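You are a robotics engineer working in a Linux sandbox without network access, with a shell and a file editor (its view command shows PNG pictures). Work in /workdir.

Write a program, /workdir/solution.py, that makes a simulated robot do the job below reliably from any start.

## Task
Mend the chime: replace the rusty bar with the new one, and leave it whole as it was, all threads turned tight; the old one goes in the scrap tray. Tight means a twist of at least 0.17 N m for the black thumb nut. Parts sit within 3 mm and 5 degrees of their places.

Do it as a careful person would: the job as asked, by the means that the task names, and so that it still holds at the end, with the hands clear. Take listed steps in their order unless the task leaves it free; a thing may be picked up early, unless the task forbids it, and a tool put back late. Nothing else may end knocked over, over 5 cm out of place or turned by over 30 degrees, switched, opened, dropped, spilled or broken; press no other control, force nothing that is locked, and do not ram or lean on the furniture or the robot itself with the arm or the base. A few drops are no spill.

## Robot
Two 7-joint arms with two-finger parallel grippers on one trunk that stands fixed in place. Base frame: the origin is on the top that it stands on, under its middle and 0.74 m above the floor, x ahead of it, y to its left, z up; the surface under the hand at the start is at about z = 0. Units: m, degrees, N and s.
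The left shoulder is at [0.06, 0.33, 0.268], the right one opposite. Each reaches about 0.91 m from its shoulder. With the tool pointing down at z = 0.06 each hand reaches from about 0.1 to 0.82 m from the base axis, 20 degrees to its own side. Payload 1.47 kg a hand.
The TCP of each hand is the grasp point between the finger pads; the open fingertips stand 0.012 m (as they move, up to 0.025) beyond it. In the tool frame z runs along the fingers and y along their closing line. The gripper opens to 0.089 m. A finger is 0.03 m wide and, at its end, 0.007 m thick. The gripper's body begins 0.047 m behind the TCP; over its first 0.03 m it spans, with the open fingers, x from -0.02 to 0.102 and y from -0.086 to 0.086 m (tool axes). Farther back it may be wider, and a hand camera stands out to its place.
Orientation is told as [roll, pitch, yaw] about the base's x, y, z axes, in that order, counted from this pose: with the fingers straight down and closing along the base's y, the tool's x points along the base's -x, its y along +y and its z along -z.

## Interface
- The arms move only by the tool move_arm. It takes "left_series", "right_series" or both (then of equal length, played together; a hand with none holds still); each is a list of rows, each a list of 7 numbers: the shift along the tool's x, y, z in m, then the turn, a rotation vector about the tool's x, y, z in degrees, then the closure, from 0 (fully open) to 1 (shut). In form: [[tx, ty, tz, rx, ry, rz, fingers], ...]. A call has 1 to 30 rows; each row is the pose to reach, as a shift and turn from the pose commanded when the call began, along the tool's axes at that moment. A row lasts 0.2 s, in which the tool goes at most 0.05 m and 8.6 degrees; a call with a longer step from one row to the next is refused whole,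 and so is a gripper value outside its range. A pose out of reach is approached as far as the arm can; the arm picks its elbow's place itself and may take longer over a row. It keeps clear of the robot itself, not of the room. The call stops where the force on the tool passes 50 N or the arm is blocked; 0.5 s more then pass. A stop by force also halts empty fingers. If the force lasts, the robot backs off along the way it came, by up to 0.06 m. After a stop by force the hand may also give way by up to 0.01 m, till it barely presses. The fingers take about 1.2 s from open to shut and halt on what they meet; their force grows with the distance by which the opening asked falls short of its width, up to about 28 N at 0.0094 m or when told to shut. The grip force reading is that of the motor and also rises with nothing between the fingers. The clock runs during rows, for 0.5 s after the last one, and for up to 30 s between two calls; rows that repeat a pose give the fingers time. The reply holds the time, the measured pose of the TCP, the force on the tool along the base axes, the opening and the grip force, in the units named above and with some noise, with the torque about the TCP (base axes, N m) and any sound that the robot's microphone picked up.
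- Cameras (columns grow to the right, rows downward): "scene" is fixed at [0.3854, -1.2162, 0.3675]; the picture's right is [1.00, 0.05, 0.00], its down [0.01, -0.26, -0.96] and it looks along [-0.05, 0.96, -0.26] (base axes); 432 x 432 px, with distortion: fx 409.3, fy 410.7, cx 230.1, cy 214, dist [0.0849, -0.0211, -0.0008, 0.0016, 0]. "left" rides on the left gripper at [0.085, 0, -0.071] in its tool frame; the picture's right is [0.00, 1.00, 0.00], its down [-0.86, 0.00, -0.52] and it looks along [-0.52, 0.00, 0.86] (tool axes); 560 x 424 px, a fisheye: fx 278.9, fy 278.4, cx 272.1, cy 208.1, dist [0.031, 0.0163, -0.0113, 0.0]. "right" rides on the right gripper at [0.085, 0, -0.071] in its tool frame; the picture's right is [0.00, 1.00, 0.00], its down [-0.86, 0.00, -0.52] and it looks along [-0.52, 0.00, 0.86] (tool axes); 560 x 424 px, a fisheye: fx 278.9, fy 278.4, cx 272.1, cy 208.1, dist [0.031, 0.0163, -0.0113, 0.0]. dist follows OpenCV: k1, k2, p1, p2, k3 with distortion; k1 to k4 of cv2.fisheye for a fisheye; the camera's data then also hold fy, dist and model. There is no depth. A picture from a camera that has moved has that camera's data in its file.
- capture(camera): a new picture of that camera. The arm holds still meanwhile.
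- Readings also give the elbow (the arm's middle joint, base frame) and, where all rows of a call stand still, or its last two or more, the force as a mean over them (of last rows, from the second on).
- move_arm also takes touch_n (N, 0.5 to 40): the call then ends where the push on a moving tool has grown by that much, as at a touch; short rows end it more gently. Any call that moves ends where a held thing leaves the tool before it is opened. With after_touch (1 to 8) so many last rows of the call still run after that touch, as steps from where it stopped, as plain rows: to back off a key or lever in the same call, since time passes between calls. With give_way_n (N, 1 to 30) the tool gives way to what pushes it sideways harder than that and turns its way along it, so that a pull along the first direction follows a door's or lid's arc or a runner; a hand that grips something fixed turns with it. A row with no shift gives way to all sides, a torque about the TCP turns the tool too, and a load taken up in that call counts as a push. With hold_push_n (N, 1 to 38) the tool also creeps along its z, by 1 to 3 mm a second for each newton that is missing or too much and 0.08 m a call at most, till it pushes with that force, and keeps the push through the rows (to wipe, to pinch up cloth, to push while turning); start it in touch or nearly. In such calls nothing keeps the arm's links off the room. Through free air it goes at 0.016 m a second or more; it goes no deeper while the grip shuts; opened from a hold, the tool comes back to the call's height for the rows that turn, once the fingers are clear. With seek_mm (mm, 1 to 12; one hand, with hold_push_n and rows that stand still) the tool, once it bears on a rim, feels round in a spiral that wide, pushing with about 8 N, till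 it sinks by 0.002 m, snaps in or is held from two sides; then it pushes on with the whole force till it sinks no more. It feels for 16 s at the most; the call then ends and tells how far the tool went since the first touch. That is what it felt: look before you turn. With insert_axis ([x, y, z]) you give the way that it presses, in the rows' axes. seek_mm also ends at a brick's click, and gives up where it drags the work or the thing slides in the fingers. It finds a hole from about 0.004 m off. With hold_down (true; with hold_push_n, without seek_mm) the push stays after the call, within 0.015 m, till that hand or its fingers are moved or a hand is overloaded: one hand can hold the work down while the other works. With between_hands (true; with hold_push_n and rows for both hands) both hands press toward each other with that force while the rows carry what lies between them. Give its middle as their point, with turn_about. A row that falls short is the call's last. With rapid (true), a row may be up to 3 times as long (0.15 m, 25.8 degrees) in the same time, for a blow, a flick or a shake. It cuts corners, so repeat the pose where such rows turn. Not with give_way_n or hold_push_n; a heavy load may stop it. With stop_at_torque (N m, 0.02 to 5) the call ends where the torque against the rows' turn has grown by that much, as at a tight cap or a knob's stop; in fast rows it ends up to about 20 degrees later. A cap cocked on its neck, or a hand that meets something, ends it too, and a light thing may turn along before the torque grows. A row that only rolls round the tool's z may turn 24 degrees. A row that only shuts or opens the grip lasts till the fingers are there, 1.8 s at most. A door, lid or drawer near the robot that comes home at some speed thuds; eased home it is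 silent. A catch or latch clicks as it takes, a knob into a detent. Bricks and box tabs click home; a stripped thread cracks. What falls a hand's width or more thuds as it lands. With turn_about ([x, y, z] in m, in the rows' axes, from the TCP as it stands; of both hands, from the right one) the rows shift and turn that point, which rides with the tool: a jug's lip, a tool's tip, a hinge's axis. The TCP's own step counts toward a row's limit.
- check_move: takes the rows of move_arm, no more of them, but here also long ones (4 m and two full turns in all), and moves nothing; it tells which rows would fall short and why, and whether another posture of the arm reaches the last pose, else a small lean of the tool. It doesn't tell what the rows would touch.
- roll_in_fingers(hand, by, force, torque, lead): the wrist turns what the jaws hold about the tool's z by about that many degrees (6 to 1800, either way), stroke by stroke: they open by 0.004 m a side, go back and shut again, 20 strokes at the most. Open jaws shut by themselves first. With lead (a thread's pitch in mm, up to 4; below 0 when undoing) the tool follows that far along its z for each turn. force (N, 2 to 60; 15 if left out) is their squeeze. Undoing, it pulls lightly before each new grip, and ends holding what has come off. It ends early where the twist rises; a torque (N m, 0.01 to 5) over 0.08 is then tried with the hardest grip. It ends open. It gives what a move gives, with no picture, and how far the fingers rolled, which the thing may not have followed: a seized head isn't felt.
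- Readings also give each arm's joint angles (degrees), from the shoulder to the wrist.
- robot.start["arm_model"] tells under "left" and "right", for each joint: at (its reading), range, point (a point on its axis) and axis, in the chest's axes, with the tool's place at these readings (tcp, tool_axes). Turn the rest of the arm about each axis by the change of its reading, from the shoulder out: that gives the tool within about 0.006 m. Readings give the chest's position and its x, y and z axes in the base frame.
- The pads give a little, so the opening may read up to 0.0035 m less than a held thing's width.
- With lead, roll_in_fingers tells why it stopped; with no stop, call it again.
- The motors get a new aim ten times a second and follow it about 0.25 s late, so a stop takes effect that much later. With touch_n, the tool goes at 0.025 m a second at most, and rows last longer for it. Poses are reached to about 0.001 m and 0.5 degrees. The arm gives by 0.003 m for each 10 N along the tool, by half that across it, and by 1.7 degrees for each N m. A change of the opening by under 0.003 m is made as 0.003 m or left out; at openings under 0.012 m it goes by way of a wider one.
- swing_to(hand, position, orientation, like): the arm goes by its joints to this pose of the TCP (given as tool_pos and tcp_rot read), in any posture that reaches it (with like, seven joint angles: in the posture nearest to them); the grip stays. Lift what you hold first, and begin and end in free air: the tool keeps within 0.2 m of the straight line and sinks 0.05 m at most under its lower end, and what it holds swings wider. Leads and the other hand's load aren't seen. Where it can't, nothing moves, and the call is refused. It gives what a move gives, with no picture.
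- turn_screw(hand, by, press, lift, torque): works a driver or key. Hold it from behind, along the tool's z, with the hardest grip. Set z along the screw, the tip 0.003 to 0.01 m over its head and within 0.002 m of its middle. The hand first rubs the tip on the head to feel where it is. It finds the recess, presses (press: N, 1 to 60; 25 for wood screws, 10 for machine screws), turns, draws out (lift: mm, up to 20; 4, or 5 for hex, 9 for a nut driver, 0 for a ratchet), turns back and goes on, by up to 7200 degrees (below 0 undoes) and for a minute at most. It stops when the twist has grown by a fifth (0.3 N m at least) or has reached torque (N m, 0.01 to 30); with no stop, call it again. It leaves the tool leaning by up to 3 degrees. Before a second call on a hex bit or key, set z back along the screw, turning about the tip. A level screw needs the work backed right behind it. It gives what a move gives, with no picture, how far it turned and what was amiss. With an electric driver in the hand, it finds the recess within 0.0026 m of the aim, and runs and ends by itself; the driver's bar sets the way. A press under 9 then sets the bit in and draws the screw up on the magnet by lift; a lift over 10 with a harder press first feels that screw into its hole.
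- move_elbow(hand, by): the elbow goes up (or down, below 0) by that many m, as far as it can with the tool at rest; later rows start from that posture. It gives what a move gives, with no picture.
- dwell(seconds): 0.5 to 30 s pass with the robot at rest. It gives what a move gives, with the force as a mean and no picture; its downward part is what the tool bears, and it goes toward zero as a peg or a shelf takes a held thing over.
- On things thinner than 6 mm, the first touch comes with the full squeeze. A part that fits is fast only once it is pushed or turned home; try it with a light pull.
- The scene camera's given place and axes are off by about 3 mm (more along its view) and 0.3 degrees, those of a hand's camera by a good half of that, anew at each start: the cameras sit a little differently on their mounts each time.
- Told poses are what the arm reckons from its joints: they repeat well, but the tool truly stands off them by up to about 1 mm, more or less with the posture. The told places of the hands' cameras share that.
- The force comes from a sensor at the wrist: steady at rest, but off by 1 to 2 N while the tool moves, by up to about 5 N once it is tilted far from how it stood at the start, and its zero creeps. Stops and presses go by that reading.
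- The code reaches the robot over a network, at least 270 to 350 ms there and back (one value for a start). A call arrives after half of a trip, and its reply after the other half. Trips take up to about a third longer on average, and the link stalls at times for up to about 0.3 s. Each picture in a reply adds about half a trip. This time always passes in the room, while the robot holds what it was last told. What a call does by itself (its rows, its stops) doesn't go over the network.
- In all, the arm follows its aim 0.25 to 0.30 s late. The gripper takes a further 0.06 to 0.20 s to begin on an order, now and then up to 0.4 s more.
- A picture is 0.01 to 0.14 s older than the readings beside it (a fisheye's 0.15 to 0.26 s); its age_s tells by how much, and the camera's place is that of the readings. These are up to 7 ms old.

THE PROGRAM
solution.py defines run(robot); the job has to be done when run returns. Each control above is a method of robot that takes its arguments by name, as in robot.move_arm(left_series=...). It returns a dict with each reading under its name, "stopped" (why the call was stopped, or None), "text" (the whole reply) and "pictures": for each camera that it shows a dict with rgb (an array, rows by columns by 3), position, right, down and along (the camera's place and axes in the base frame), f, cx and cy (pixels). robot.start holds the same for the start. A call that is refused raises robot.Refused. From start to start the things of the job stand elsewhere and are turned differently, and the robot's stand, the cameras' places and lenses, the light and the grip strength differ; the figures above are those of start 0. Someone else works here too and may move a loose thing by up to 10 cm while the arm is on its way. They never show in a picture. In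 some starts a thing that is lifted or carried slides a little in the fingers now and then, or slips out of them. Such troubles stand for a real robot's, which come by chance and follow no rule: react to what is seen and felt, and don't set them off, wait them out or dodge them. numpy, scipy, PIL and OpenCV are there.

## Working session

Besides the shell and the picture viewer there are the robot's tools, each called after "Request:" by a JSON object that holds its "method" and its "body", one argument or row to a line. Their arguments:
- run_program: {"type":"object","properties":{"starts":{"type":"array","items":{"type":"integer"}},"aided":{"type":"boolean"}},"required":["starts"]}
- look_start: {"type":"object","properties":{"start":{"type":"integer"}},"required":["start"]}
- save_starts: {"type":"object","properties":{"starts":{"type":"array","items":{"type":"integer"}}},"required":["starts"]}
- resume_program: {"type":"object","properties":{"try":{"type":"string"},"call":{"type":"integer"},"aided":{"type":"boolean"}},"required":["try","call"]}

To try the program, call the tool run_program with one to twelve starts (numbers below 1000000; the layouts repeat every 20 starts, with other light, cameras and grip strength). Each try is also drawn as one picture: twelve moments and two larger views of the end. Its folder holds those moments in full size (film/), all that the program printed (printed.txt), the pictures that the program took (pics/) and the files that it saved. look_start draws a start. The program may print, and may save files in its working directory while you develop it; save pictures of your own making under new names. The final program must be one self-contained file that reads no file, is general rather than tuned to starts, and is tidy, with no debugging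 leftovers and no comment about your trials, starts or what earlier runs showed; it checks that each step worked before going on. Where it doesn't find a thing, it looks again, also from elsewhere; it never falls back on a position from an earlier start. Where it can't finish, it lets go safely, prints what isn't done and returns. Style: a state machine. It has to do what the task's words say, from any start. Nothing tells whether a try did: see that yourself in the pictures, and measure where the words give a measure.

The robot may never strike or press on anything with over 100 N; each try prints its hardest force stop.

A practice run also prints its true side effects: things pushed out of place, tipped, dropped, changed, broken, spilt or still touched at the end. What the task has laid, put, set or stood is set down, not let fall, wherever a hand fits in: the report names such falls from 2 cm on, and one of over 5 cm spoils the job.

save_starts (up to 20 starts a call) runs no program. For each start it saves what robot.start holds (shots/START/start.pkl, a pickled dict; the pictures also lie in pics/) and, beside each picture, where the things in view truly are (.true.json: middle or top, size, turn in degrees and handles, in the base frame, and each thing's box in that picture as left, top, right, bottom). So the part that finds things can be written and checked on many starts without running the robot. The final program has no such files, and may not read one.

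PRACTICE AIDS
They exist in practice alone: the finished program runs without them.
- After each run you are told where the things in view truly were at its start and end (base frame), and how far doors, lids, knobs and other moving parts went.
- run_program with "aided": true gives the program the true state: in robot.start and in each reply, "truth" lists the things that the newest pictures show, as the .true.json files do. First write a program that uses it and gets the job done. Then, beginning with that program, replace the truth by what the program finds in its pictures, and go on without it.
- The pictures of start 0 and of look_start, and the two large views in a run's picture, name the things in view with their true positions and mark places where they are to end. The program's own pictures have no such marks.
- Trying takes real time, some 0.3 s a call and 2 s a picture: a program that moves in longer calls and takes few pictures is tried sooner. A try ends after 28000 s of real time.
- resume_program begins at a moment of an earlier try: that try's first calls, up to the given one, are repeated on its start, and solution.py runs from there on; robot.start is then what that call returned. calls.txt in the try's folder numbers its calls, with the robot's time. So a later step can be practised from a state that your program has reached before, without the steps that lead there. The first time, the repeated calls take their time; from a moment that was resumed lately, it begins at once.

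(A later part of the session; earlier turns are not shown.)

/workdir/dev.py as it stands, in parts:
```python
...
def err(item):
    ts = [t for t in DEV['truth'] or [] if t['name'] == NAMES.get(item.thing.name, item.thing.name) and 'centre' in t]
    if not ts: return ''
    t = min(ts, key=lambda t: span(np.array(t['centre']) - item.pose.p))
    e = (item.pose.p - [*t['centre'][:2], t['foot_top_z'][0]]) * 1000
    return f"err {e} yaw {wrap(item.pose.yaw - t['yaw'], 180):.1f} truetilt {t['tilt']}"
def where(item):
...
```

Request:
{"method": "run_program", "body": {
  "starts": [0,14,16,19],
  "aided": true
}}

```text
start 0: the program ran to its end; ended at 768 s after 247 calls; force stops 0; side effects: none; picture: runs/026_start0/film.png
truly, at the start (base frame, m): new bar middle [0.353, -0.463, 0.019], turned -66.0 degrees; chime cover middle [0.226, -0.198, 0.057], turned -45.0 degrees; scrap tray top [0.544, -0.552, 0.004], turned -45.0 degrees; leaflet middle [0.509, -0.138, 0.133], turned -46.0 degrees; card rest middle [0.353, -0.463, 0.009], turned -66.0 degrees; scrap tray middle [0.544, -0.552, 0.013], turned -45.0 degrees; door chime base middle [0.226, -0.198, 0.03], turned -45.0 degrees
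truly, at the end (base frame, m): brass tone bar middle [0.26, -0.165, 0.052], turned -45.0 degrees; new bar middle [0.195, -0.23, 0.052], turned -45.0 degrees; black thumb nut middle [0.338, -0.263, 0.026], turned -105.0 degrees; black thumb nut middle [0.293, -0.309, 0.026], turned -103.0 degrees; black thumb nut middle [0.228, -0.133, 0.062], turned -45.0 degrees; black thumb nut middle [0.292, -0.196, 0.062], turned -45.0 degrees; chime cover middle [0.449, -0.718, 0.039], turned -45.0 degrees; rusty bar middle [0.545, -0.552, 0.006], turned -45.0 degrees; scrap tray top [0.545, -0.551, 0.004], turned -45.0 degrees; leaflet middle [0.509, -0.138, 0.133], turned -46.0 degrees; door chime base middle [0.227, -0.197, 0.03], turned -45.0 degrees; scrap tray middle [0.545, -0.551, 0.013], turned -45.0 degrees; card rest middle [0.353, -0.463, 0.009], turned -66.0 degrees
scrap_old_bar: the left arm fell short: out of reach
scrap_old_bar: the left arm fell short: out of reach
scrap_old_bar: the left arm fell short: out of reach
scrap_old_bar: the left arm fell short: out of reach
start_nut: the left arm fell short: out of reach
start_nut: the left arm fell short: out of reach
start_nut: the left arm fell short: out of reach
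start_nut: the left arm fell short: out of reach
start_nut: the left arm fell short: out of reach
start_nut: the left arm fell short: out of reach
Not done: start_nut and all that follows.

start 14: the program ran to its end; ended at 1060 s after 336 calls; force stops 0; side effects: none; picture: runs/026_start14/film.png
truly, at the start (base frame, m): new bar middle [0.421, -0.334, 0.019], turned -26.0 degrees; chime cover middle [0.191, -0.163, 0.057], turned -45.0 degrees; scrap tray top [0.509, -0.516, 0.004], turned -45.0 degrees; leaflet middle [0.472, -0.076, 0.133], turned -37.0 degrees; scrap tray middle [0.509, -0.516, 0.013], turned -45.0 degrees; card rest middle [0.421, -0.334, 0.009], turned -26.0 degrees; door chime base middle [0.191, -0.163, 0.03], turned -45.0 degrees
truly, at the end (base frame, m): brass tone bar middle [0.226, -0.127, 0.052], turned -46.0 degrees; new bar middle [0.16, -0.19, 0.052], turned -46.0 degrees; black thumb nut middle [0.128, -0.158, 0.062], turned 3.0 degrees; black thumb nut middle [0.256, -0.272, 0.026], turned -165.0 degrees; black thumb nut middle [0.195, -0.094, 0.062], turned -46.0 degrees; black thumb nut middle [0.257, -0.159, 0.062], turned -46.0 degrees; chime cover middle [0.394, -0.671, 0.039], turned -45.0 degrees; rusty bar middle [0.509, -0.517, 0.006], turned -45.0 degrees; scrap tray top [0.509, -0.516, 0.004], turned -45.0 degrees; door chime base middle [0.193, -0.159, 0.03], turned -46.0 degrees; leaflet middle [0.472, -0.076, 0.133], turned -37.0 degrees; card rest middle [0.421, -0.333, 0.009], turned -26.0 degrees; scrap tray middle [0.509, -0.516, 0.013], turned -45.0 degrees
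run_nut_down: row 1 steps farther than a row can; nothing moved
run_nut_down: the left arm fell short: out of reach
run_nut_down: the left arm fell short: out of reach
run_nut_down: the left arm fell short: out of reach
run_nut_down: the left arm fell short: out of reach
run_nut_down: the left arm fell short: out of reach
Not done: run_nut_down and all that follows.

start 16: the program ran to its end; ended at 1348 s after 444 calls; force stops 0; side effects: none; picture: runs/026_start16/film.png
truly, at the start (base frame, m): new bar middle [0.428, -0.346, 0.019], turned -38.0 degrees; chime cover middle [0.262, -0.163, 0.057], turned -45.0 degrees; scrap tray top [0.58, -0.516, 0.004], turned -45.0 degrees; card rest middle [0.428, -0.346, 0.009], turned -38.0 degrees; scrap tray middle [0.58, -0.516, 0.013], turned -45.0 degrees; leaflet middle [0.573, -0.095, 0.133], turned -28.0 degrees; door chime base middle [0.262, -0.163, 0.03], turned -45.0 degrees
truly, at the end (base frame, m): brass tone bar middle [0.295, -0.128, 0.052], turned -45.0 degrees; new bar middle [0.23, -0.193, 0.052], turned -46.0 degrees; black thumb nut middle [0.261, -0.225, 0.062], turned -2.0 degrees; black thumb nut middle [0.263, -0.096, 0.062], turned -64.0 degrees; black thumb nut middle [0.326, -0.16, 0.062], turned -56.0 degrees; chime cover middle [0.262, -0.161, 0.057], turned -45.0 degrees; rusty bar middle [0.581, -0.516, 0.006], turned -46.0 degrees; scrap tray top [0.58, -0.516, 0.004], turned -45.0 degrees; card rest middle [0.427, -0.346, 0.009], turned -39.0 degrees; leaflet middle [0.573, -0.095, 0.133], turned -28.0 degrees; door chime base middle [0.262, -0.161, 0.03], turned -45.0 degrees; scrap tray middle [0.58, -0.516, 0.013], turned -45.0 degrees
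The chime is mended.

start 19: the program ran to its end; ended at 607 s after 165 calls; force stops 0; side effects: none; picture: runs/026_start19/film.png
truly, at the start (base frame, m): new bar middle [0.478, 0.315, 0.019], turned 33.0 degrees; chime cover middle [0.233, 0.191, 0.057], turned 45.0 degrees; scrap tray top [0.587, 0.509, 0.004], turned 45.0 degrees; leaflet middle [0.285, 0.604, 0.133], turned 36.0 degrees; door chime base middle [0.233, 0.191, 0.03], turned 45.0 degrees; card rest middle [0.478, 0.315, 0.009], turned 33.0 degrees; scrap tray middle [0.587, 0.509, 0.013], turned 45.0 degrees
truly, at the end (base frame, m): brass tone bar middle [0.201, 0.222, 0.052], turned 45.0 degrees; new bar middle [0.478, 0.315, 0.019], turned 33.0 degrees; black thumb nut middle [0.3, 0.301, 0.026], turned -77.0 degrees; black thumb nut middle [0.345, 0.256, 0.026], turned -75.0 degrees; black thumb nut middle [0.169, 0.19, 0.062], turned 45.0 degrees; black thumb nut middle [0.233, 0.254, 0.062], turned 45.0 degrees; chime cover middle [0.613, 0.237, 0.039], turned 45.0 degrees; rusty bar middle [0.266, 0.157, 0.052], turned 45.0 degrees; door chime base middle [0.233, 0.19, 0.03], turned 45.0 degrees; card rest middle [0.478, 0.315, 0.009], turned 33.0 degrees; leaflet middle [0.285, 0.604, 0.133], turned 36.0 degrees; scrap tray middle [0.587, 0.509, 0.013], turned 45.0 degrees
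scrap_old_bar: the right arm fell short: out of reach
scrap_old_bar: the right arm fell short: out of reach
scrap_old_bar: the right arm fell short: out of reach
scrap_old_bar: the right arm fell short: out of reach
scrap_old_bar: the right arm fell short: out of reach
scrap_old_bar: the right arm fell short: out of reach
Not done: scrap_old_bar and all that follows.
```

```bash
cd /workdir; grep -v '^  \. ' runs/026_start16/log.txt | cut -c1-200 | sed 's/ J \[[^]]*\]//; s/truetilt/tt/; s/stopped in row [0-9]* (.* hand): //' | head -330
```

```text
== find_chime call 0
== survey_table call 6
 #5 sight True [1.0] chime [ 261.9 -164.2    1.0] yaw -45.2 tilt 0.1 err [-0.1 -1.2  1.0] yaw -0.2 tt 0
 #5 calibrated right 0.99 [ 0.5 -1.0  1.4 -3.3  0.2 -0.2] bias [-0.6 -0.4 -0.2] err [-1.0 -1.2  0.0] yaw -0.2 tt 0
 spot [ 455.0 -220.0   -0.3] scrap tray [475.0 -24.9  -0.4] yaw 0.1 tilt 0.1 err [-1.7 -2.7 -0.0] yaw -0.1 tt 0 new bar [246.5 -11.7  17.1] yaw -173.6 tilt 0.0 err [-1.5 -1.3  0.3] yaw -0.7 true
== loosen_cover call 23
  * 26 r 48.2 [261.1 -28.9 200.2] F [0.0, 0.1, -0.2] Mz 0.0 w 0.0 {'by': 0.2} right hand out of reach, approached as far as the arm can: row 1
 #11 sight True [0.96] chime [ 260.1 -165.0    0.4] yaw -45.1 tilt 0.1 err [-1.9 -2.0  0.4] yaw -0.1 tt 0
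 #11 calibrated left 0.96 [-1.3 -2.1 -0.5 -1.4  2.1  1.7] bias [-0.1 -0.4  0.2] err [-1.2 -0.4  0.0] yaw -0.2 tt 0
  * 38 r 70.1 [138.9   1.4  45.9] F [-0.4, 0.2, 1.1] Mz -0.01 w 0.0 {'touch_n': 3} TOUCH
  * 39 r 71.4 [139.0   1.4  45.9] F [-0.2, 0.6, 0.8] Mz 0.01 w 0.0 {'touch_n': 3} TOUCH
 #12 sight True [0.93] cover [-0.0 -0.0 18.1] yaw 0.0 tilt 0.0 err [-1.2 -0.4  0.1] yaw -0.2 tt 0
  * 45 l 80.0 [  0.1   0.6 103.3] F [0.2, 0.0, 0.1] Mz 0.0 w 0.07 {'touch_n': 4}
 #13 sight True [0.88] cover [ 0.0  0.3 17.9] yaw 0.1 tilt 0.1 err [-1.0 -0.2 -0.1] yaw -0.1 tt 0
 #14 held [0.91, 0.91, 0.44] [ 0.0  0.2 85.7] cover [ 0.0  0.3 17.8] yaw 0.1 tilt 0.0 err [-0.9 -0.2 -0.2] yaw -0.1 tt 0
  * 50 l 86.5 [ -0.1   0.7 109.1] F [-0.1, 0.0, -1.7] Mz -0.01 w 0.04  heard: pop
  * 52 l 90.4 [  0.4   1.0 104.6] F [-0.3, 0.7, 0.1] Mz 0.0 w 0.04 {'touch_n': 2.5} TOUCH
  * 53 l 91.8 [  0.3   1.0 104.5] F [-0.3, 0.6, 0.4] Mz 0.0 w 0.04 {'touch_n': 2.5} TOUCH
 #15 sight True [0.93] cover [ 0.3  0.4 18.9] yaw 0.0 tilt 0.0 err [-0.7 -0.4 -1.1] yaw -0.2 tt 0
== lay_cover_aside call 60
 #16 sight True [0.97] cover [ 1.1  0.2 19.1] yaw 0.1 tilt 0.0 err [-0.2 -1.0 -0.9] yaw -0.1 tt 0
 #17 sight True [0.94] cover [ 0.9  0.1 19.2] yaw 0.1 tilt 0.1 err [-0.5 -1.0 -0.8] yaw -0.1 tt 0
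  * 70 r 121.9 [  1.1   0.3 104.8] F [0.0, 0.2, 0.2] Mz 0.0 w 0.0696 {'touch_n': 4}
 #18 sight True [0.89] cover [ 1.1 -0.2 19.4] yaw 0.1 tilt 0.1 err [-0.5 -1.3 -0.6] yaw -0.0 tt 0
 #19 held [0.91, 0.91, 0.36] [ 0.7  0.3 85.5] cover [ 1.0 -0.3 19.4] yaw 0.2 tilt 0.4 err [-0.7 -1.3 -0.6] yaw -0.0 tt 0
  * 74 r 127.7 [  0.7   0.8 116.8] F [-0.2, 0.3, -1.8] Mz 0.0 w 0.04 {'touch_n': 7}
 #20 held [0.9, 0.9, 0.36] [ 0.7  0.2 85.5] cover [ 0.1 -0.4 86.9] yaw 0.2 tilt 0.4 err [-0.4 -0.8 -0.1] yaw -0.0 tt 0
 #21 held [0.91, 0.91, 0.36] [ 0.8  0.2 85.5] cover [229.4 -29.0  42.1] yaw 0.9 tilt 0.4 err [-1.1 -0.6  0.1] yaw -0.3 tt 0
 #22 held [0.89, 0.89, 0.4] [ 0.7  0.2 85.5] cover [ 457.6 -216.7   44.8] yaw 0.4 tilt 0.0 err [-1.4 -1.8  0.9] yaw 0.2 tt 1
  * 85 r 147.8 [ 456.6 -219.7   95.9] F [-0.2, 0.0, -1.5] Mz 0.0 w 0.04 {'touch_n': 4}
 #23 held [0.91, 0.92, 0.39] [ 0.7  0.2 85.5] cover [ 456.5 -219.4   10.5] yaw -0.0 tilt 0.0 err [-1.2 -0.9  0.6] yaw -0.2 tt 1
  * 87 r 151.2 [ 456.2 -219.3   85.9] F [-0.1, 0.0, -1.5] Mz 0.0 w 0.04 {'touch_n': 2.5} TOUCH
  * 88 r 152.5 [ 456.3 -219.4   85.9] F [-0.1, -0.1, -1.3] Mz 0.0 w 0.04 {'touch_n': 2.5} TOUCH
 #24 held [0.92, 0.92, 0.38] [ 0.6  0.2 85.5] cover [ 456.3 -219.8    0.5] yaw 0.0 tilt 0.0 err [-1.5 -1.0  0.6] yaw -0.2 tt 0
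 lowered [0.4 0.5 0.6] 0.0 0.0
 #25 sight True [0.94] cover [ 456.3 -220.0   -0.2] yaw 0.0 tilt 0.1 err [-1.7 -1.2 -0.2] yaw -0.2 tt 0
== inspect_chime call 92
 #26 sight True [0.73, 0.73] rusty bar [ -0.0 -45.7  49.6] yaw 0.1 tilt 0.0 err [-1.6 -0.6 -0.5] yaw -0.1 tt 0
== undo_nut call 99
 #27 sight True [0.97] chime [ 261.2 -163.0    0.1] yaw -45.2 tilt 0.1 err [-0.8 -1.0  0.1] yaw -0.2 tt 0
 #27 on stud [0.94] ('thumb nut [ 45.3 -45.9  54.5] yaw -0.0 tilt 0.0', 'err [-0.4 -0.5  0.7] yaw -0.2 tt 0')
  * 108 l 249.4 [ 44.9 -45.5  82.8] F [-0.1, 0.3, -0.6] Mz 0.0 w 0.0376 {'by': -1800, 'lead': -1.0} fingers rolled: -820.0 strokes: 6
  * 109 l 312.4 [ 44.2 -45.4  84.5] F [-0.1, -0.1, -0.2] Mz -0.01 w 0.0376 {'by': -1800, 'lead': -1.0} fingers rolled: -720.0 strokes: 5
  * 110 l 371.8 [ 46.0 -45.8  92.4] F [-0.1, 0.1, -0.3] Mz 0.0 w 0.0248 {'by': -1800, 'lead': -1.0} fingers rolled: -720.0 strokes: 5 stopped: it has come off its thre
== lay_nut_aside call 110
 #28 held [0.95, 0.95, 0.1] [ 1.0  0.2 27.0] thumb nut [ 45.8 -45.7  73.1] yaw 159.7 tilt 0.0 err [-0.9 -0.7 -0.7] yaw 61.4 tt 0
 #29 held [1.0, 1.0, 0.12] [ 1.0  0.2 26.9] thumb nut [124.3 -45.9  73.7] yaw 159.7 tilt 0.0 err [-0.8 -0.5 -0.0] yaw 61.4 tt 0
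 #30 held [0.95, 0.95, 0.12] [ 1.0  0.2 27.0] thumb nut [125.1 -32.1  73.4] yaw -0.0 tilt 0.0 err [-1.4 -0.3 -0.4] yaw 60.7 tt 0
 #30 sight True [0.83] chime [ 261.1 -162.7    0.1] yaw -45.0 tilt 0.0 err [-0.9 -0.7  0.1] yaw -0.0 tt 0
  * 119 l 388.2 [124.2 -31.5  52.8] F [-0.3, 0.1, -0.2] Mz 0.0 w 0.0248 {'touch_n': 4}
 #31 held [0.92, 0.9, 0.22] [ 1.0  0.2 27.2] thumb nut [125.4 -32.2  25.7] yaw -0.2 tilt 0.0 err [-1.1 -0.3 -0.1] yaw 60.7 tt 0
 #31 sight True [0.82] chime [ 261.3 -162.9   -0.1] yaw -45.2 tilt 0.0 err [-0.7 -0.9 -0.1] yaw -0.2 tt 0
  * 121 l 391.3 [124.0 -31.4  44.4] F [-0.3, 0.2, 0.5] Mz 0.0 w 0.0248 {'touch_n': 2.5} TOUCH
  * 122 l 392.8 [124.3 -31.4  44.4] F [-0.3, 0.3, 0.3] Mz 0.0 w 0.0248 {'touch_n': 2.5} TOUCH
 #32 held [0.72, 0.71, 0.15] [ 1.0  0.1 27.1] thumb nut [125.6 -32.3  17.6] yaw -0.1 tilt 0.0 err [-1.1 -0.7 -0.6] yaw 60.7 tt 0
 #32 sight True [0.79] chime [ 261.2 -163.0   -0.1] yaw -45.3 tilt 0.0 err [-0.8 -1.0 -0.1] yaw -0.3 tt 0
 lowered [ 0.6  0.2 -0.4] -0.0 0.0
 #33 sight True [0.87] thumb nut [125.6 -31.8  18.0] yaw -0.0 tilt 0.0 err [-0.9 -1.6 -0.1] yaw 60.7 tt 0
== undo_nut call 126
 #34 sight True [0.85] chime [ 261.3 -162.8   -0.3] yaw -45.3 tilt 0.0 err [-0.7 -0.8 -0.3] yaw -0.3 tt 0
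 #35 sight True [0.93] chime [ 261.3 -163.1   -0.1] yaw -45.1 tilt 0.1 err [-0.7 -1.1 -0.1] yaw -0.1 tt 0
 #35 on stud [0.96] ('thumb nut [-45.2 -46.1  54.0] yaw 0.0 tilt 0.0', 'err [-1.2 -0.6 -0.1] yaw -0.1 tt 0')
  * 136 l 480.5 [-45.8 -45.8  82.8] F [-0.5, 0.2, 0.0] Mz 0.0 w 0.0376 {'by': -1800, 'lead': -1.0} fingers rolled: -791.0 strokes: 6
  * 137 l 543.4 [-46.0 -45.7  84.2] F [-0.5, 0.5, -0.2] Mz 0.01 w 0.0376 {'by': -1800, 'lead': -1.0} fingers rolled: -720.0 strokes: 5
  * 138 l 604.6 [-45.9 -46.2  91.2] F [-0.4, 0.5, -0.5] Mz 0.0 w 0.0248 {'by': -1800, 'lead': -1.0} fingers rolled: -720.0 strokes: 5 stopped: it has come off its threa
== lay_nut_aside call 138
 #36 held [0.97, 0.97, 0.17] [ 0.4  0.0 27.0] thumb nut [-45.5 -46.3  73.2] yaw 130.9 tilt 0.4 err [-0.6 -0.4  0.2] yaw 58.8 tt 1
 #37 held [0.95, 0.95, 0.1] [ 0.4  0.1 26.6] thumb nut [124.7 -45.4  74.7] yaw 130.9 tilt 0.7 err [-0.8 -1.5  0.6] yaw 51.8 tt 1
 #38 held [0.84, 0.84, 0.12] [ 0.4  0.1 26.6] thumb nut [124.8  32.4  73.5] yaw 0.4 tilt 0.0 err [-0.6 -0.7 -0.7] yaw 46.2 tt 1
 #38 sight True [0.78] chime [ 261.3 -162.5    0.2] yaw -45.4 tilt 0.0 err [-0.7 -0.5  0.2] yaw -0.4 tt 0
  * 147 l 621.0 [124.2  33.4  51.8] F [-0.4, 0.7, -0.5] Mz 0.01 w 0.024 {'touch_n': 4}
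 #39 held [0.92, 0.89, 0.1] [ 0.4 -0.0 26.8] thumb nut [124.7  32.4  25.2] yaw 0.1 tilt 0.0 err [-1.1 -0.4 -0.6] yaw 46.7 tt 1
 #39 sight True [0.73] chime [ 261.2 -163.1    0.2] yaw -45.3 tilt 0.0 err [-0.8 -1.1  0.2] yaw -0.3 tt 0
  * 149 l 624.4 [124.5  33.4  43.7] F [-0.2, 0.5, 0.2] Mz 0.0 w 0.024 {'touch_n': 2.5} TOUCH
  * 150 l 625.9 [124.6  33.4  43.7] F [-0.2, 0.8, 0.5] Mz 0.02 w 0.024 {'touch_n': 2.5} TOUCH
 #40 held [0.55, 0.59, 0.15] [ 0.3  0.1 27.0] thumb nut [124.7  32.6  17.1] yaw 0.0 tilt 0.0 err [-0.9 -0.7 -0.7] yaw 46.7 tt 1
 #40 sight True [0.76] chime [ 261.2 -162.6    0.2] yaw -45.3 tilt 0.0 err [-0.8 -0.6  0.2] yaw -0.3 tt 0
 lowered [ 0.0  0.1 -0.9] 0.0 0.0
 #41 sight True [0.87] thumb nut [126.1  32.2  18.0] yaw 0.0 tilt 0.0 err [-0.2 -1.5  0.2] yaw 46.7 tt 0
== scrap_old_bar call 154
 #42 sight True [0.97] scrap tray [475.6 -24.0   0.2] yaw 0.2 tilt 0.0 err [-1.3 -1.5  0.5] yaw -0.1 tt 0
 #45 sight True [0.95] chime [ 261.0 -163.8   -0.1] yaw -45.2 tilt 0.0 err [-1.0 -1.8 -0.1] yaw -0.2 tt 0
 #45 calibrated right 0.92 [ 1.1 -1.0  1.2 -2.0 -1.1 -1.2] bias [-0.8 -0.5 -0.2] err [-0.8 -2.1  0.0] yaw -0.2 tt 0
 #46 sight True [0.99] rusty bar [  0.1 -46.2  49.6] yaw 0.0 tilt 0.1 err [-0.5 -1.6 -0.3] yaw -0.2 tt 0
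 #47 sight True [0.97] rusty bar [ -0.0 -46.3  49.7] yaw 0.1 tilt 0.1 err [-0.7 -1.6 -0.2] yaw -0.1 tt 0
  * 177 r 670.6 [  0.9 -44.9  68.4] F [0.3, 0.0, 0.6] Mz 0.01 w 0.0376 {'touch_n': 4}
 #48 sight True [0.95] rusty bar [ -0.1 -46.3  50.2] yaw 0.1 tilt 0.1 err [-0.7 -1.5  0.2] yaw -0.1 tt 0
 #49 held [1.0, 1.0, 1.0] [-0.8  0.5 18.1] rusty bar [ -0.1 -46.2  50.1] yaw 0.0 tilt 0.0 err [-0.7 -1.5  0.2] yaw -0.2 tt 0
  * 181 r 675.5 [  0.6 -45.2  80.0] F [0.0, -0.1, -0.9] Mz 0.01 w 0.028 {'touch_n': 7}
 #50 held [1.0, 1.0, 1.0] [-0.8  0.5 18.1] rusty bar [ -0.4 -46.1  77.8] yaw -0.0 tilt 0.0 err [-0.7 -2.2 -0.2] yaw -0.2 tt 0
 #51 held [0.99, 1.0, 1.0] [-0.8  0.6 18.1] rusty bar [230.9 -29.6  42.0] yaw 0.0 tilt 0.0 err [-1.1 -1.7  0.2] yaw -0.2 tt 0
 #52 held [0.93, 0.93, 0.93] [-0.7  0.6 17.8] rusty bar [476.5 -23.4  42.4] yaw -0.1 tilt 0.0 err [-1.6 -1.6  0.7] yaw -0.3 tt 0
 #52 sight True [1.0] scrap tray [474.6 -24.2   0.3] yaw 0.2 tilt 0.1 err [-1.6 -1.9  0.6] yaw -0.0 tt 0
  * 191 r 692.5 [475.7 -22.5  36.5] F [0.2, -0.1, -0.8] Mz 0.0 w 0.028 {'touch_n': 4}
 #53 held [0.97, 0.97, 0.97] [-1.2  0.6 17.9] rusty bar [474.0 -23.9  18.5] yaw -0.1 tilt 0.0 err [-1.8 -1.2 -0.2] yaw -0.3 tt 0
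 #53 sight True [0.98] scrap tray [474.4 -24.3   0.2] yaw 0.1 tilt 0.1 err [-1.8 -1.8  0.5] yaw -0.1 tt 0
  * 193 r 695.4 [475.8 -22.1  28.4] F [0.2, -0.1, 0.6] Mz 0.01 w 0.028 {'touch_n': 2.5} TOUCH
  * 194 r 696.8 [476.0 -22.0  28.3] F [0.7, -0.4, 0.9] Mz 0.03 w 0.028 {'touch_n': 2.5} TOUCH
 #54 held [0.96, 0.93, 0.93] [-1.2  0.6 17.9] rusty bar [474.5 -23.8  10.1] yaw -0.1 tilt 0.0 err [-2.4 -1.5  0.4] yaw -0.3 tt 0
 #54 sight True [0.99] scrap tray [474.8 -24.3   0.0] yaw 0.2 tilt 0.1 err [-1.5 -2.2  0.3] yaw -0.0 tt 0
 lowered [-0.3  0.5  6.1] -0.3 0.0
 #55 sight True [1.0] rusty bar [474.8 -23.7   3.2] yaw -0.9 tilt 0.1 err [-2.1 -1.7 -0.5] yaw -0.1 tt 0
== seat_new_bar call 198
 #56 sight True [1.0] new bar [246.3 -11.6  16.8] yaw -173.4 tilt 0.1 err [-1.5 -1.1 -0.0] yaw -0.6 tt 0
 #57 sight True [1.0] new bar [245.7 -11.7  17.0] yaw 6.6 tilt 0.1 err [-2.0 -0.6  0.2] yaw -0.6 tt 0
  * 207 r 713.9 [246.2 -11.0  35.9] F [0.3, -0.1, 0.8] Mz 0.01 w 0.046 {'touch_n': 4}
 #58 sight True [1.0] new bar [245.4 -11.9  16.9] yaw 6.7 tilt 0.1 err [-2.3 -0.6  0.1] yaw -0.5 tt 0
 #59 held [0.97, 0.97, 0.96] [-0.4  0.6 18.6] new bar [245.3 -12.8  16.8] yaw 6.4 tilt 0.0 err [-2.1 -1.2 -0.0] yaw 0.2 tt 0
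  * 211 r 719.0 [246.4 -11.3  47.5] F [0.2, -0.3, -0.8] Mz 0.0 w 0.028 {'touch_n': 7}
 #60 held [0.96, 0.99, 0.97] [-0.4  0.6 18.6] new bar [245.5 -12.2  41.4] yaw 6.4 tilt 0.0 err [-1.5 -0.8 -0.4] yaw 0.2 tt 0
 #61 held [0.82, 0.82, 0.82] [-0.4  0.5 20.2] new bar [229.9 -31.8  76.8] yaw 0.1 tilt 0.4 err [-2.3 -0.5 -0.1] yaw -0.1 tt 0
 #62 held [0.9, 0.89, 0.9] [-0.5  0.6 20.2] new bar [  0.2 -49.0  78.2] yaw 0.0 tilt 0.6 err [-1.3 -1.6 -0.7] yaw -0.2 tt 0
 #62 sight True [0.79] chime [ 260.9 -163.9   -0.0] yaw -45.1 tilt 0.0 err [-1.1 -1.9 -0.0] yaw -0.1 tt 0
  * 224 r 737.2 [  0.3 -44.8  86.5] F [0.2, 0.2, -0.5] Mz 0.01 w 0.028 {'touch_n': 4}
 #63 held [0.93, 0.92, 0.94] [-0.4  0.6 20.3] new bar [ -0.3 -46.3  66.1] yaw -0.1 tilt 0.0 err [-1.1 -1.3  0.1] yaw -0.2 tt 0
 #63 sight True [0.78] chime [ 261.0 -163.6    0.4] yaw -45.1 tilt 0.0 err [-1.0 -1.6  0.4] yaw -0.1 tt 0
 #64 held [0.92, 0.93, 0.93] [-0.4  0.6 20.4] new bar [ -0.1 -46.0  65.5] yaw -0.1 tilt 0.5 err [-1.6 -0.9 -0.0] yaw -0.2 tt 0
 #64 sight True [0.81] chime [ 260.8 -163.6    0.2] yaw -45.1 tilt 0.0 err [-1.2 -1.6  0.2] yaw -0.1 tt 0
  * 232 r 748.2 [  1.2 -44.0  70.4] F [0.4, 0.2, 0.0] Mz 0.02 w 0.028 {'touch_n': 2.5} TOUCH
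  * 233 r 749.6 [  1.2 -43.9  70.4] F [0.0, -0.2, 1.2] Mz 0.02 w 0.028 {'touch_n': 2.5} TOUCH
 #65 held [0.92, 0.9, 0.9] [-0.4  0.6 20.3] new bar [  0.6 -45.5  49.5] yaw 0.0 tilt 0.0 err [-1.0 -1.1 -0.3] yaw -0.1 tt 0
 #65 sight True [0.81] chime [ 260.8 -163.8    0.4] yaw -45.1 tilt 0.0 err [-1.2 -1.8  0.4] yaw -0.1 tt 0
 lowered [ 0.5  0.6 -0.7] 0.0 0.0
 #66 sight True [0.92] new bar [  0.9 -45.6  49.4] yaw -0.2 tilt 0.0 err [-0.9 -1.6 -0.2] yaw -0.3 tt 0
== start_nut call 237
 #67 sight True [0.96] thumb nut [125.4  32.9  17.8] yaw -0.2 tilt 0.0 err [-0.4 -1.4  0.2] yaw 46.7 tt 0
 #68 sight True [0.8] thumb nut [125.6  33.1  17.8] yaw 0.0 tilt 0.0 err [-0.2 -1.4  0.2] yaw 46.9 tt 0
  * 252 l 784.2 [125.4  32.8  44.1] F [-0.1, 1.1, -0.5] Mz 0.01 w 0.0416 {'touch_n': 4}
 #69 sight True [0.89] thumb nut [125.7  33.0  17.8] yaw 0.0 tilt 0.0 err [-0.1 -1.5  0.2] yaw 46.9 tt 0
 #70 held [0.84, 0.82, 0.2] [ 0.1  0.3 26.5] thumb nut [125.7  32.0  17.5] yaw -0.0 tilt 0.9 err [-0.9 -1.2 -0.1] yaw 45.9 tt 0
  * 256 l 789.2 [125.7  33.0  56.1] F [-0.1, 1.1, -0.5] Mz 0.01 w 0.024 {'touch_n': 7}
 #71 held [0.82, 0.79, 0.12] [ 0.1  0.5 26.6] thumb nut [125.6  32.4  73.4] yaw -0.0 tilt 0.4 err [-0.6 -1.8 -0.1] yaw 45.9 tt 0
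 #72 held [1.0, 1.0, 0.12] [ 0.1  0.1 26.7] thumb nut [124.5 -46.2  73.0] yaw -0.0 tilt 0.0 err [-1.1 -0.5  0.4] yaw 45.9 tt 1
 #73 held [0.97, 0.97, 0.15] [ 0.1  0.2 26.6] thumb nut [-45.7 -46.8  74.9] yaw 119.8 tilt 0.0 err [-0.7 -0.4  0.2] yaw 45.7 tt 1
 #73 sight True [0.85] chime [ 261.1 -163.5   -0.0] yaw -45.3 tilt 0.1 err [-0.9 -1.5 -0.0] yaw -0.3 tt 0
  * 267 l 805.9 [-45.9 -45.8  92.8] F [-0.4, 0.9, -0.5] Mz 0.01 w 0.024 {'touch_n': 4}
 #74 held [0.97, 0.97, 0.07] [ 0.0  0.2 26.6] thumb nut [-45.4 -45.9  66.7] yaw 120.0 tilt 0.1 err [-0.3 -0.5  0.8] yaw 45.7 tt 0
 #74 sight True [0.8] chime [ 261.2 -163.2    0.2] yaw -45.3 tilt 0.1 err [-0.8 -1.2  0.2] yaw -0.3 tt 0
 #75 held [1.0, 1.0, 0.15] [ 0.0  0.3 26.7] thumb nut [-45.3 -46.2  66.3] yaw 120.0 tilt 0.9 err [-0.3 -0.5  0.6] yaw 45.7 tt 0
 #75 sight True [0.83] chime [ 261.2 -163.2    0.0] yaw -45.2 tilt 0.1 err [-0.8 -1.2  0.0] yaw -0.2 tt 0
  * 273 l 813.0 [-45.7 -45.8  85.5] F [-0.2, 0.9, -0.2] Mz 0.01 w 0.024 {'touch_n': 2.5} TOUCH
  * 274 l 814.3 [-45.7 -45.8  85.5] F [-0.2, 0.8, -0.2] Mz 0.01 w 0.024 {'touch_n': 2.5} TOUCH
 #76 held [0.74, 0.2, 0.15] [ 0.0  0.4 26.6] thumb nut [-45.2 -46.2  59.4] yaw 119.9 tilt 0.0 err [-0.3 -0.5  0.5] yaw 45.7 tt 0
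 #76 sight True [0.82] chime [ 260.9 -163.5    0.1] yaw -45.2 tilt 0.1 err [-1.1 -1.5  0.1] yaw -0.2 tt 0
 lowered [ 0.1 -0.3 -1.7] -0.1 0.0
  * 276 l 818.7 [-45.6 -45.6  85.2] F [-0.6, 3.8, 4.1] Mz 0.03 w 0.024 {'hold_push_n': 4}
  * 277 l 821.1 [-45.7 -45.5  85.2] F [-0.1, 1.4, -0.7] Mz 0.0 w 0.024 {'touch_n': 4} TOUCH
  * 278 l 822.8 [-45.7 -45.5  85.2] F [-0.2, 1.6, -0.8] Mz -0.01 w 0.024 {'touch_n': 4} TOUCH
== run_nut_down call 279
 #77 sight True [0.94] chime [ 260.7 -163.4   -0.3] yaw -45.1 tilt 0.1 err [-1.3 -1.4 -0.3] yaw -0.1 tt 0
 #77 on stud [0.87] ('thumb nut [-45.3 -46.1  58.3] yaw 0.0 tilt 0.0', 'err [-0.9 -0.7 -0.9] yaw 45.9 tt 0')
  * 285 l 899.5 [-46.0 -44.3  84.0] F [-0.4, 1.1, -0.1] Mz 0.0 w 0.036 {'by': 1800, 'lead': 1.0, 'torque': 0.25} fingers rolled: 1180.0 strokes: 7
  * 286 l 969.5 [-46.9 -44.0  82.9] F [0.0, 1.1, 0.0] Mz 0.0 w 0.036 {'by': 1800, 'lead': 1.0, 'torque': 0.25} fingers rolled: 848.0 strokes: 7 stopped: the twist at 
 #78 sight True [0.96] chime [ 261.1 -162.1    0.3] yaw -45.5 tilt 0.1 err [-0.9 -1.1  0.3] yaw -0.5 tt 0
 #78 on stud [0.83] ('thumb nut [-45.2 -46.1  53.9] yaw 0.0 tilt 0.0', 'err [-0.4 -1.1  0.2] yaw -59.5 tt 0')
== start_nut call 291
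 #79 sight True [1.0] thumb nut [125.2 -31.9  17.6] yaw 0.3 tilt 0.1 err [-1.0 -0.8 -0.1] yaw 60.7 tt 0
 #80 sight True [0.81] thumb nut [124.9 -31.9  17.6] yaw -0.0 tilt 0.1 err [-1.1 -0.6 -0.1] yaw 60.5 tt 0
  * 299 l 992.3 [124.7 -32.0  43.6] F [0.0, 1.3, -0.1] Mz 0.01 w 0.042 {'touch_n': 4}
 #81 sight True [0.85] thumb nut [124.7 -31.9  17.6] yaw -0.0 tilt 0.1 err [-1.3 -0.4 -0.1] yaw 60.5 tt 0
 #82 held [0.74, 0.15, 0.22] [-0.4  0.2 26.6] thumb nut [124.7 -32.6  17.4] yaw -0.1 tilt 0.0 err [-0.8 -0.9 -0.3] yaw 60.4 tt 0
  * 303 l 997.5 [124.6 -31.6  55.6] F [-0.2, 1.1, -0.1] Mz 0.0 w 0.0248 {'touch_n': 7}
 #83 held [0.85, 0.85, 0.1] [-0.4  0.2 26.5] thumb nut [124.3 -32.4  73.6] yaw -0.1 tilt 0.0 err [-0.8 -0.5 -0.1] yaw 60.4 tt 0
 #84 held [0.97, 0.97, 0.07] [-0.4  0.2 26.6] thumb nut [124.7 -45.9  73.7] yaw -0.1 tilt 0.0 err [-1.3 -0.2 -0.0] yaw 60.4 tt 0
 #85 held [1.0, 1.0, 0.12] [-0.4  0.2 26.4] thumb nut [ 45.6 -46.5  73.9] yaw 119.9 tilt 0.0 err [-1.0 -1.1  0.3] yaw 61.3 tt 0
 #85 sight True [0.97] chime [ 261.0 -161.9   -0.3] yaw -45.6 tilt 0.1 err [-1.0 -0.9 -0.3] yaw -0.6 tt 0
  * 316 l 1016.2 [ 45.4 -45.3  91.8] F [-0.4, 0.9, -0.3] Mz 0.01 w 0.0248 {'touch_n': 4}
 #86 held [0.97, 0.97, 0.1] [-0.4  0.2 26.4] thumb nut [ 45.6 -46.3  65.7] yaw 119.9 tilt 0.3 err [-1.1 -0.8  0.5] yaw 61.3 tt 0
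 #86 sight True [0.96] chime [ 260.8 -161.7   -0.2] yaw -45.6 tilt 0.1 err [-1.2 -0.7 -0.2] yaw -0.6 tt 0
 #87 held [1.0, 1.0, 0.1] [-0.4  0.3 26.5] thumb nut [ 45.9 -46.4  66.3] yaw 119.9 tilt 0.0 err [-1.1 -0.9  0.1] yaw 61.3 tt 0
 #87 sight True [0.97] chime [ 261.0 -161.9   -0.1] yaw -45.5 tilt 0.1 err [-1.0 -0.9 -0.1] yaw -0.5 tt 0
 #88 held [0.95, 0.95, 0.07] [-0.4  0.2 26.4] thumb nut [ 45.5 -46.0  66.2] yaw 119.9 tilt 0.0 err [-0.9 -0.5  0.2] yaw 61.3 tt 0
 #88 sight True [0.97] chime [ 261.3 -161.7    0.1] yaw -45.5 tilt 0.1 err [-0.7 -0.7  0.1] yaw -0.5 tt 0
  * 326 l 1027.6 [ 44.7 -45.3  84.9] F [-0.2, 1.2, 0.3] Mz 0.03 w 0.0248 {'touch_n': 2.5} TOUCH
  * 327 l 1029.0 [ 44.7 -45.4  84.9] F [-0.3, 0.9, 0.4] Mz 0.02 w 0.0248 {'touch_n': 2.5} TOUCH
 #89 held [0.79, 0.12, 0.17] [-0.4  0.2 26.4] thumb nut [ 45.1 -46.3  59.1] yaw 119.9 tilt 0.0 err [-1.2 -0.2  0.3] yaw 61.3 tt 0
 #89 sight True [0.95] chime [ 261.1 -161.8   -0.1] yaw -45.5 tilt 0.1 err [-0.9 -0.8 -0.1] yaw -0.5 tt 0
 lowered [ 0.2  0.4 -1.7] -0.1 0.0
  * 329 l 1033.5 [ 45.2 -45.5  85.0] F [-0.7, 3.4, 3.2] Mz 0.04 w 0.0248 {'hold_push_n': 4}
  * 330 l 1035.9 [ 45.2 -45.5  85.0] F [-0.2, 1.3, -0.4] Mz -0.01 w 0.0248 {'touch_n': 4} TOUCH
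  * 331 l 1037.6 [ 45.2 -45.5  85.0] F [-0.3, 1.5, -0.6] Mz -0.01 w 0.0248 {'touch_n': 4} TOUCH
== run_nut_down call 332
 #90 sight True [0.97] chime [ 260.9 -162.0   -0.2] yaw -45.5 tilt 0.1 err [-1.1 -1.0 -0.2] yaw -0.5 tt 0
 #90 on stud [0.87] ('thumb nut [ 45.4 -46.0  59.0] yaw -0.0 tilt 0.0', 'err [-1.0 -0.5 -0.1] yaw 61.5 tt 0')
  * 338 l 1113.8 [ 44.8 -44.7  84.6] F [-0.3, 0.8, 0.1] Mz 0.01 w 0.0376 {'by': 1800, 'lead': 1.0, 'torque': 0.25} fingers rolled: 1170.0 strokes: 7
  * 339 l 1184.3 [ 44.4 -44.8  82.1] F [-0.5, 0.9, 0.2] Mz 0.01 w 0.0372 {'by': 1800, 'lead': 1.0, 'torque': 0.25} fingers rolled: 848.0 strokes: 7 stopped: the twist 
 #91 sight True [0.97] chime [ 260.8 -161.3   -0.1] yaw -45.5 tilt 0.1 err [-1.2 -0.3 -0.1] yaw -0.5 tt 0
 #91 on stud [0.83] ('thumb nut [ 45.4 -45.9  54.5] yaw -0.0 tilt 0.0', 'err [-1.1 -0.8  0.5] yaw -50.5 tt 0')
== snug_nut call 344
 #92 sight True [0.89] chime [ 261.1 -161.6   -0.0] yaw -45.6 tilt 0.0 err [-0.9 -0.6 -0.0] yaw -0.6 tt 0
 #92 on stud [0.81] ('thumb nut [-45.5 -46.0  53.7] yaw -0.0 tilt 0.0', 'err [-1.5 -0.4 -0.3] yaw -59.6 tt 0')
== snug_nut call 356
 #93 sight True [0.93] chime [ 260.7 -161.0    0.1] yaw -45.6 tilt 0.0 err [-1.3  0.0  0.1] yaw -0.6 tt 0
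 #93 on stud [0.78] ('thumb nut [ 45.5 -45.9  54.1] yaw 0.0 tilt 0.0', 'err [-1.2 -0.6  0.3] yaw -50.6 tt 0')
== snug_nut call 369
 #94 sight True [0.79] chime [ 260.5 -161.3   -0.2] yaw -45.6 tilt 0.0 err [-1.5 -0.3 -0.2] yaw -0.6 tt 0
 #94 on stud [0.94] ('thumb nut [-45.5  46.0  53.5] yaw 0.0 tilt 0.0', 'err [-1.4 -0.7 -0.8] yaw -0.6 tt 0')
== snug_nut call 383
 #95 sight True [0.85] chime [ 260.7 -160.8    0.0] yaw -45.6 tilt 0.0 err [-1.3  0.2  0.0] yaw -0.6 tt 0
 #95 on stud [0.96] ('thumb nut [45.6 45.9 54.0] yaw 0.0 tilt 0.0', 'err [-0.6 -0.2  0.0] yaw -0.6 tt 0')
== close_cover call 394
 #96 sight True [0.83] chime [ 261.2 -162.6    0.1] yaw -45.5 tilt 0.1 err [-0.8 -1.6  0.1] yaw -0.5 tt 0
 #97 sight True [0.91] cover [ 457.8 -217.6   -0.5] yaw 0.3 tilt 0.1 err [-1.1 -0.6 -0.2] yaw -0.1 tt 0
 #98 sight True [0.96] cover [ 458.1 -217.9   -0.4] yaw 0.3 tilt 0.0 err [-1.0 -1.0 -0.0] yaw -0.1 tt 0
  * 410 r 1291.2 [ 459.3 -217.1   85.6] F [0.4, -0.1, 0.3] Mz 0.0 w 0.0696 {'touch_n': 4}
 #99 sight True [0.91] cover [ 458.1 -217.6   -0.3] yaw 0.4 tilt 0.0 err [-0.8 -0.7  0.0] yaw -0.1 tt 0
 #100 held [0.92, 0.92, 0.39] [ 0.1  0.2 86.1] cover [ 459.6 -217.5   -0.3] yaw 0.5 tilt 1.0 err [-0.7 -0.8  0.0] yaw -0.0 tt 0
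  * 414 r 1296.4 [ 459.5 -217.1   97.4] F [0.5, -0.3, -1.7] Mz 0.0 w 0.04 {'touch_n': 7}
 #101 held [0.88, 0.87, 0.4] [ 0.0  0.2 86.1] cover [ 459.4 -217.9   42.0] yaw 0.4 tilt 0.2 err [-1.1 -1.8  0.3] yaw -0.0 tt 0
 #102 held [0.9, 0.89, 0.34] [ 0.1  0.2 86.1] cover [230.6 -30.5  87.3] yaw 0.2 tilt 0.0 err [-0.8 -1.3  0.5] yaw -0.2 tt 0
 #103 held [0.91, 0.91, 0.33] [ 0.1  0.2 86.1] cover [ 0.8 -0.7 87.1] yaw 0.1 tilt 0.0 err [ 0.3 -1.5  1.2] yaw -0.4 tt 0
 #103 sight True [1.0] chime [ 261.3 -162.7    0.2] yaw -45.5 tilt 0.0 err [-0.7 -1.7  0.2] yaw -0.5 tt 0
  * 427 r 1319.6 [ -0.6   0.3 117.7] F [0.3, -0.3, -1.5] Mz 0.01 w 0.04 {'touch_n': 4}
 #104 held [0.92, 0.92, 0.33] [ 0.1  0.2 86.1] cover [-0.0 -0.5 31.6] yaw 0.2 tilt 0.0 err [-0.1 -2.0  0.8] yaw -0.3 tt 0
 #104 sight True [0.6] chime [ 261.5 -162.5    0.0] yaw -45.4 tilt 0.0 err [-0.5 -1.5  0.0] yaw -0.4 tt 0
 #105 held [0.92, 0.92, 0.33] [ 0.1  0.2 86.1] cover [ 0.2  0.2 32.0] yaw 0.1 tilt 0.0 err [-0.2 -1.6  1.1] yaw -0.4 tt 0
 #105 sight True [0.63] chime [ 261.7 -162.7    0.1] yaw -45.5 tilt 0.0 err [-0.3 -1.7  0.1] yaw -0.5 tt 0
  * 432 r 1326.8 [ -0.6   0.7 106.1] F [0.5, -0.2, -1.6] Mz 0.0 w 0.04 {'touch_n': 2.5} TOUCH
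  * 433 r 1328.1 [ -0.8   1.0 106.0] F [0.6, -0.2, 0.1] Mz 0.0 w 0.04 {'touch_n': 2.5} TOUCH
 #106 held [0.92, 0.92, 0.33] [ 0.1  0.2 86.1] cover [-0.1  0.2 19.6] yaw 0.1 tilt 0.0 err [-0.2 -1.5  0.7] yaw -0.4 tt 0
 #106 sight True [0.7] chime [ 261.6 -162.5    0.0] yaw -45.4 tilt 0.0 err [-0.4 -1.5  0.0] yaw -0.4 tt 0
 lowered [0.1 0.1 1.7] 0.1 0.0
  * 435 r 1331.4 [ -0.3   1.5 105.6] F [-2.7, -3.5, 11.3] Mz 0.01 w 0.04 {'hold_push_n': 10}
  * 436 r 1333.9 [ -0.3   1.5 105.6] F [-2.3, -3.1, 13.3] Mz 0.0 w 0.04 {'hold_push_n': 16}
  * 437 r 1336.4 [ -0.3   1.0 104.6] F [-6.5, -6.9, 22.0] Mz 0.11 w 0.04 {'hold_push_n': 22} heard: snap
 #107 sight True [0.95] cover [ 0.1 -0.2 18.4] yaw 0.1 tilt 0.0 err [-0.4 -1.7  0.4] yaw -0.3 tt 0
== clear_hands call 440
!! The chime is mended.
```

```bash
cd /workdir && for s in 0 14 19; do echo "--- $s"; grep -B3 -m2 '^!!' runs/026_start$s/log.txt | cut -c1-270; done; grep -A12 -m1 '== start_nut' runs/026_start0/log.txt | cut -c1-270; grep -h 'roll\|lead' runs/026_start14/log.txt | cut -c1-250
```

```text
--- 0
 #45 sight True [0.93] thumb nut [125.4  32.6  18.0] yaw 0.0 tilt 0.0 err [ 1.3 -0.0  0.3] yaw 60.2 truetilt 0
== scrap_old_bar call 159
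  * 160 l 628.7 [125.1  31.6 312.6] F [-0.5, -0.5, -0.5] Mz 0.01 w 0.0421 J [60, 54, 19, 21, -16, 105, 23]  left hand out of reach, approached as far as the arm can: row 7 (row 7: the arm is stretched; short by 0.017 m and 0.0 degrees)
!! scrap_old_bar: the left arm fell short: out of reach
== scrap_old_bar call 160
  * 161 l 629.8 [123.8  32.0 315.1] F [-0.9, -0.1, 0.2] Mz 0.01 w 0.0421 J [60, 53, 19, 22, -16, 105, 23]  left hand out of reach, approached as far as the arm can: row 1 (row 1: the arm is stretched; short by 0.014 m and 0.0 degrees)
!! scrap_old_bar: the left arm fell short: out of reach
--- 14
  * 320 l 1036.0 [-47.4 -43.4  80.4] F [0.1, 0.5, -0.4] Mz -0.02 w 0.0372 J [31, 26, 52, 121, -29, 46, -87] {'by': 1800, 'lead': 1.0, 'torque': 0.25} fingers rolled: 850.0 strokes: 7 stopped: the twist at the wrist rose to the torque asked for
  . 321 l 1037.5 [-47.8 -43.1 174.4] F [0.1, 0.7, 0.1] Mz -0.02 w 0.0372 J [23, 15, 62, 116, -16, 57, -96] 
  * 322 l 1040.5 [-46.7 -44.4 174.6] F [-0.6, 0.8, -0.4] Mz -0.01 w 0.042 J [32, 12, 52, 116, -12, 57, -36]  left hand out of reach, approached as far as the arm can: row 10 (row 10: the arm would meet the other arm; short by 0.0 m and 10.0 degrees)
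!! run_nut_down: row 1 steps farther than a row can; nothing moved
--
== run_nut_down call 323
  * 324 l 1044.5 [-47.0 -44.1 174.5] F [-0.2, 0.5, -0.3] Mz -0.01 w 0.0424 J [32, 12, 52, 116, -12, 56, -36]  left hand out of reach, approached as far as the arm can: row 1 (row 1: the arm would meet the other arm; short by 0.0 m and 7.0 degrees)
  * 325 l 1045.7 [-47.0 -44.1 174.5] F [-0.3, 0.6, -0.2] Mz 0.0 w 0.0424 J [32, 12, 52, 116, -12, 56, -36]  left hand out of reach, approached as far as the arm can: row 1 (row 1: the arm would meet the other arm; short by 0.003 m and 7.0 degrees)
!! run_nut_down: the left arm fell short: out of reach
--- 19
 #45 sight True [0.93] thumb nut [125.7  32.0  18.0] yaw -0.3 tilt 0.1 err [1.4 0.3 0.6] yaw -58.4 truetilt 0
== scrap_old_bar call 159
  * 160 r 601.3 [123.2  31.3 273.4] F [-0.4, -0.2, 0.7] Mz 0.0 w 0.0415 J [62, 57, 31, 23, -25, 101, 30]  right hand out of reach, approached as far as the arm can: row 6 (row 6: the arm is stretched; short by 0.023 m and 0.0 degrees)
!! scrap_old_bar: the right arm fell short: out of reach
== scrap_old_bar call 160
  * 161 r 602.4 [122.4  31.7 275.1] F [-0.4, -0.2, 0.4] Mz 0.02 w 0.0415 J [63, 59, 30, 20, -25, 102, 29]  right hand out of reach, approached as far as the arm can: row 1 (row 1: the arm is stretched; short by 0.026 m and 0.0 degrees)
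!! scrap_old_bar: the right arm fell short: out of reach
== start_nut call 236
  . 237 r 745.2 [ -0.3 -45.3 174.9] F [0.1, 0.1, 0.2] Mz 0.04 w 0.0461 J [92, -92, -40, 167, -41, 101, 129] 
  . 238 r 747.6 [229.3 -28.6 174.3] F [0.0, 0.3, 0.4] Mz 0.03 w 0.0461 J [84, -97, -59, 143, -68, 114, 95] 
  . 239 r 750.0 [228.4 -27.8 360.5] F [-0.1, 0.0, 0.2] Mz 0.04 w 0.0461 J [94, -76, -40, 117, -48, 123, 96] 
  . 240 r 753.0 [ 450.1 -210.2  360.6] F [0.2, 0.0, 0.3] Mz 0.03 w 0.0886 J [87, -80, -44, 88, -78, 134, 49] 
  . 241 r 758.4 [ 449.2 -210.9  360.5] F [-0.1, -0.4, -0.1] Mz 0.03 w 0.0886 J [-134, 6, 94, 95, -6, 85, 5] 
  * 242 l 761.9 [108.8  43.4 349.3] F [-1.3, -0.1, -0.1] Mz 0.03 w 0.0889 J [60, 52, 19, 18, -16, 109, 22]  left hand out of reach, approached as far as the arm can: row 12 (row 12: the arm is stretched; short by 0.02 m and 0.0 degrees)
!! start_nut: the left arm fell short: out of reach
== start_nut call 242
  * 243 l 762.9 [109.2  42.4 349.3] F [-1.2, -0.4, -0.4] Mz 0.03 w 0.0889 J [60, 51, 19, 21, -16, 108, 22]  left hand out of reach, approached as far as the arm can: row 1 (row 1: the arm is stretched; short by 0.018 m and 0.0 degrees)
!! start_nut: the left arm fell short: out of reach
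== start_nut call 243
  * 244 l 764.1 [109.6  41.7 349.3] F [-1.3, -0.2, 0.0] Mz 0.02 w 0.0889 J [60, 50, 19, 21, -15, 108, 22]  left hand out of reach, approached as far as the arm can: row 1 (row 1: the arm is stretched; short by 0.018 m and 0.0 degrees)
  * 115 l 270.1 [ 45.0 -45.4  83.1] F [0.2, -0.2, 0.1] Mz 0.0 w 0.0376 J [68, 28, 9, 103, -5, 47, 155] {'by': -1800, 'lead': -1.0} fingers rolled: -541.0 strokes: 7
  * 116 l 344.6 [ 44.8 -45.5  85.6] F [0.0, 0.1, 0.2] Mz -0.01 w 0.0376 J [92, 29, -17, 103, 11, 47, 175] {'by': -1800, 'lead': -1.0} fingers rolled: -930.0 strokes: 6
  * 117 l 404.4 [ 44.8 -45.2  92.7] F [0.0, 0.5, 0.2] Mz -0.01 w 0.0253 J [93, 28, -18, 102, 10, 49, 175] {'by': -1800, 'lead': -1.0} fingers rolled: -720.0 strokes: 5 stopped: it has come off its thread and is still held
  * 143 l 518.9 [-45.8 -45.1  83.1] F [0.3, 0.3, 0.1] Mz -0.01 w 0.0376 J [73, 17, 8, 121, -3, 42, 159] {'by': -1800, 'lead': -1.0} fingers rolled: -960.0 strokes: 6
  * 144 l 593.2 [-45.6 -46.1  85.9] F [0.1, 0.8, 0.3] Mz -0.01 w 0.0376 J [71, 16, 10, 121, -4, 41, 159] {'by': -1800, 'lead': -1.0} fingers rolled: -900.0 strokes: 6
  * 145 l 624.7 [-45.7 -45.6  91.4] F [-0.1, 0.6, 0.1] Mz -0.01 w 0.0249 J [71, 15, 11, 122, -4, 42, 159] {'by': -1800, 'lead': -1.0} fingers rolled: -360.0 strokes: 3 stopped: it has come off its thread and is still held
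  * 319 l 964.9 [-46.6 -44.5  83.1] F [-0.4, 0.8, -0.5] Mz 0.0 w 0.0376 J [19, 38, 68, 119, -45, 54, -162] {'by': 1800, 'lead': 1.0, 'torque': 0.25} fingers rolled: 1190.0 strokes: 7
  * 320 l 1036.0 [-47.4 -43.4  80.4] F [0.1, 0.5, -0.4] Mz -0.02 w 0.0372 J [31, 26, 52, 121, -29, 46, -87] {'by': 1800, 'lead': 1.0, 'torque': 0.25} fingers rolled: 850.0 strokes: 7 stopped: the twist at the wrist rose to the torque asked for
```

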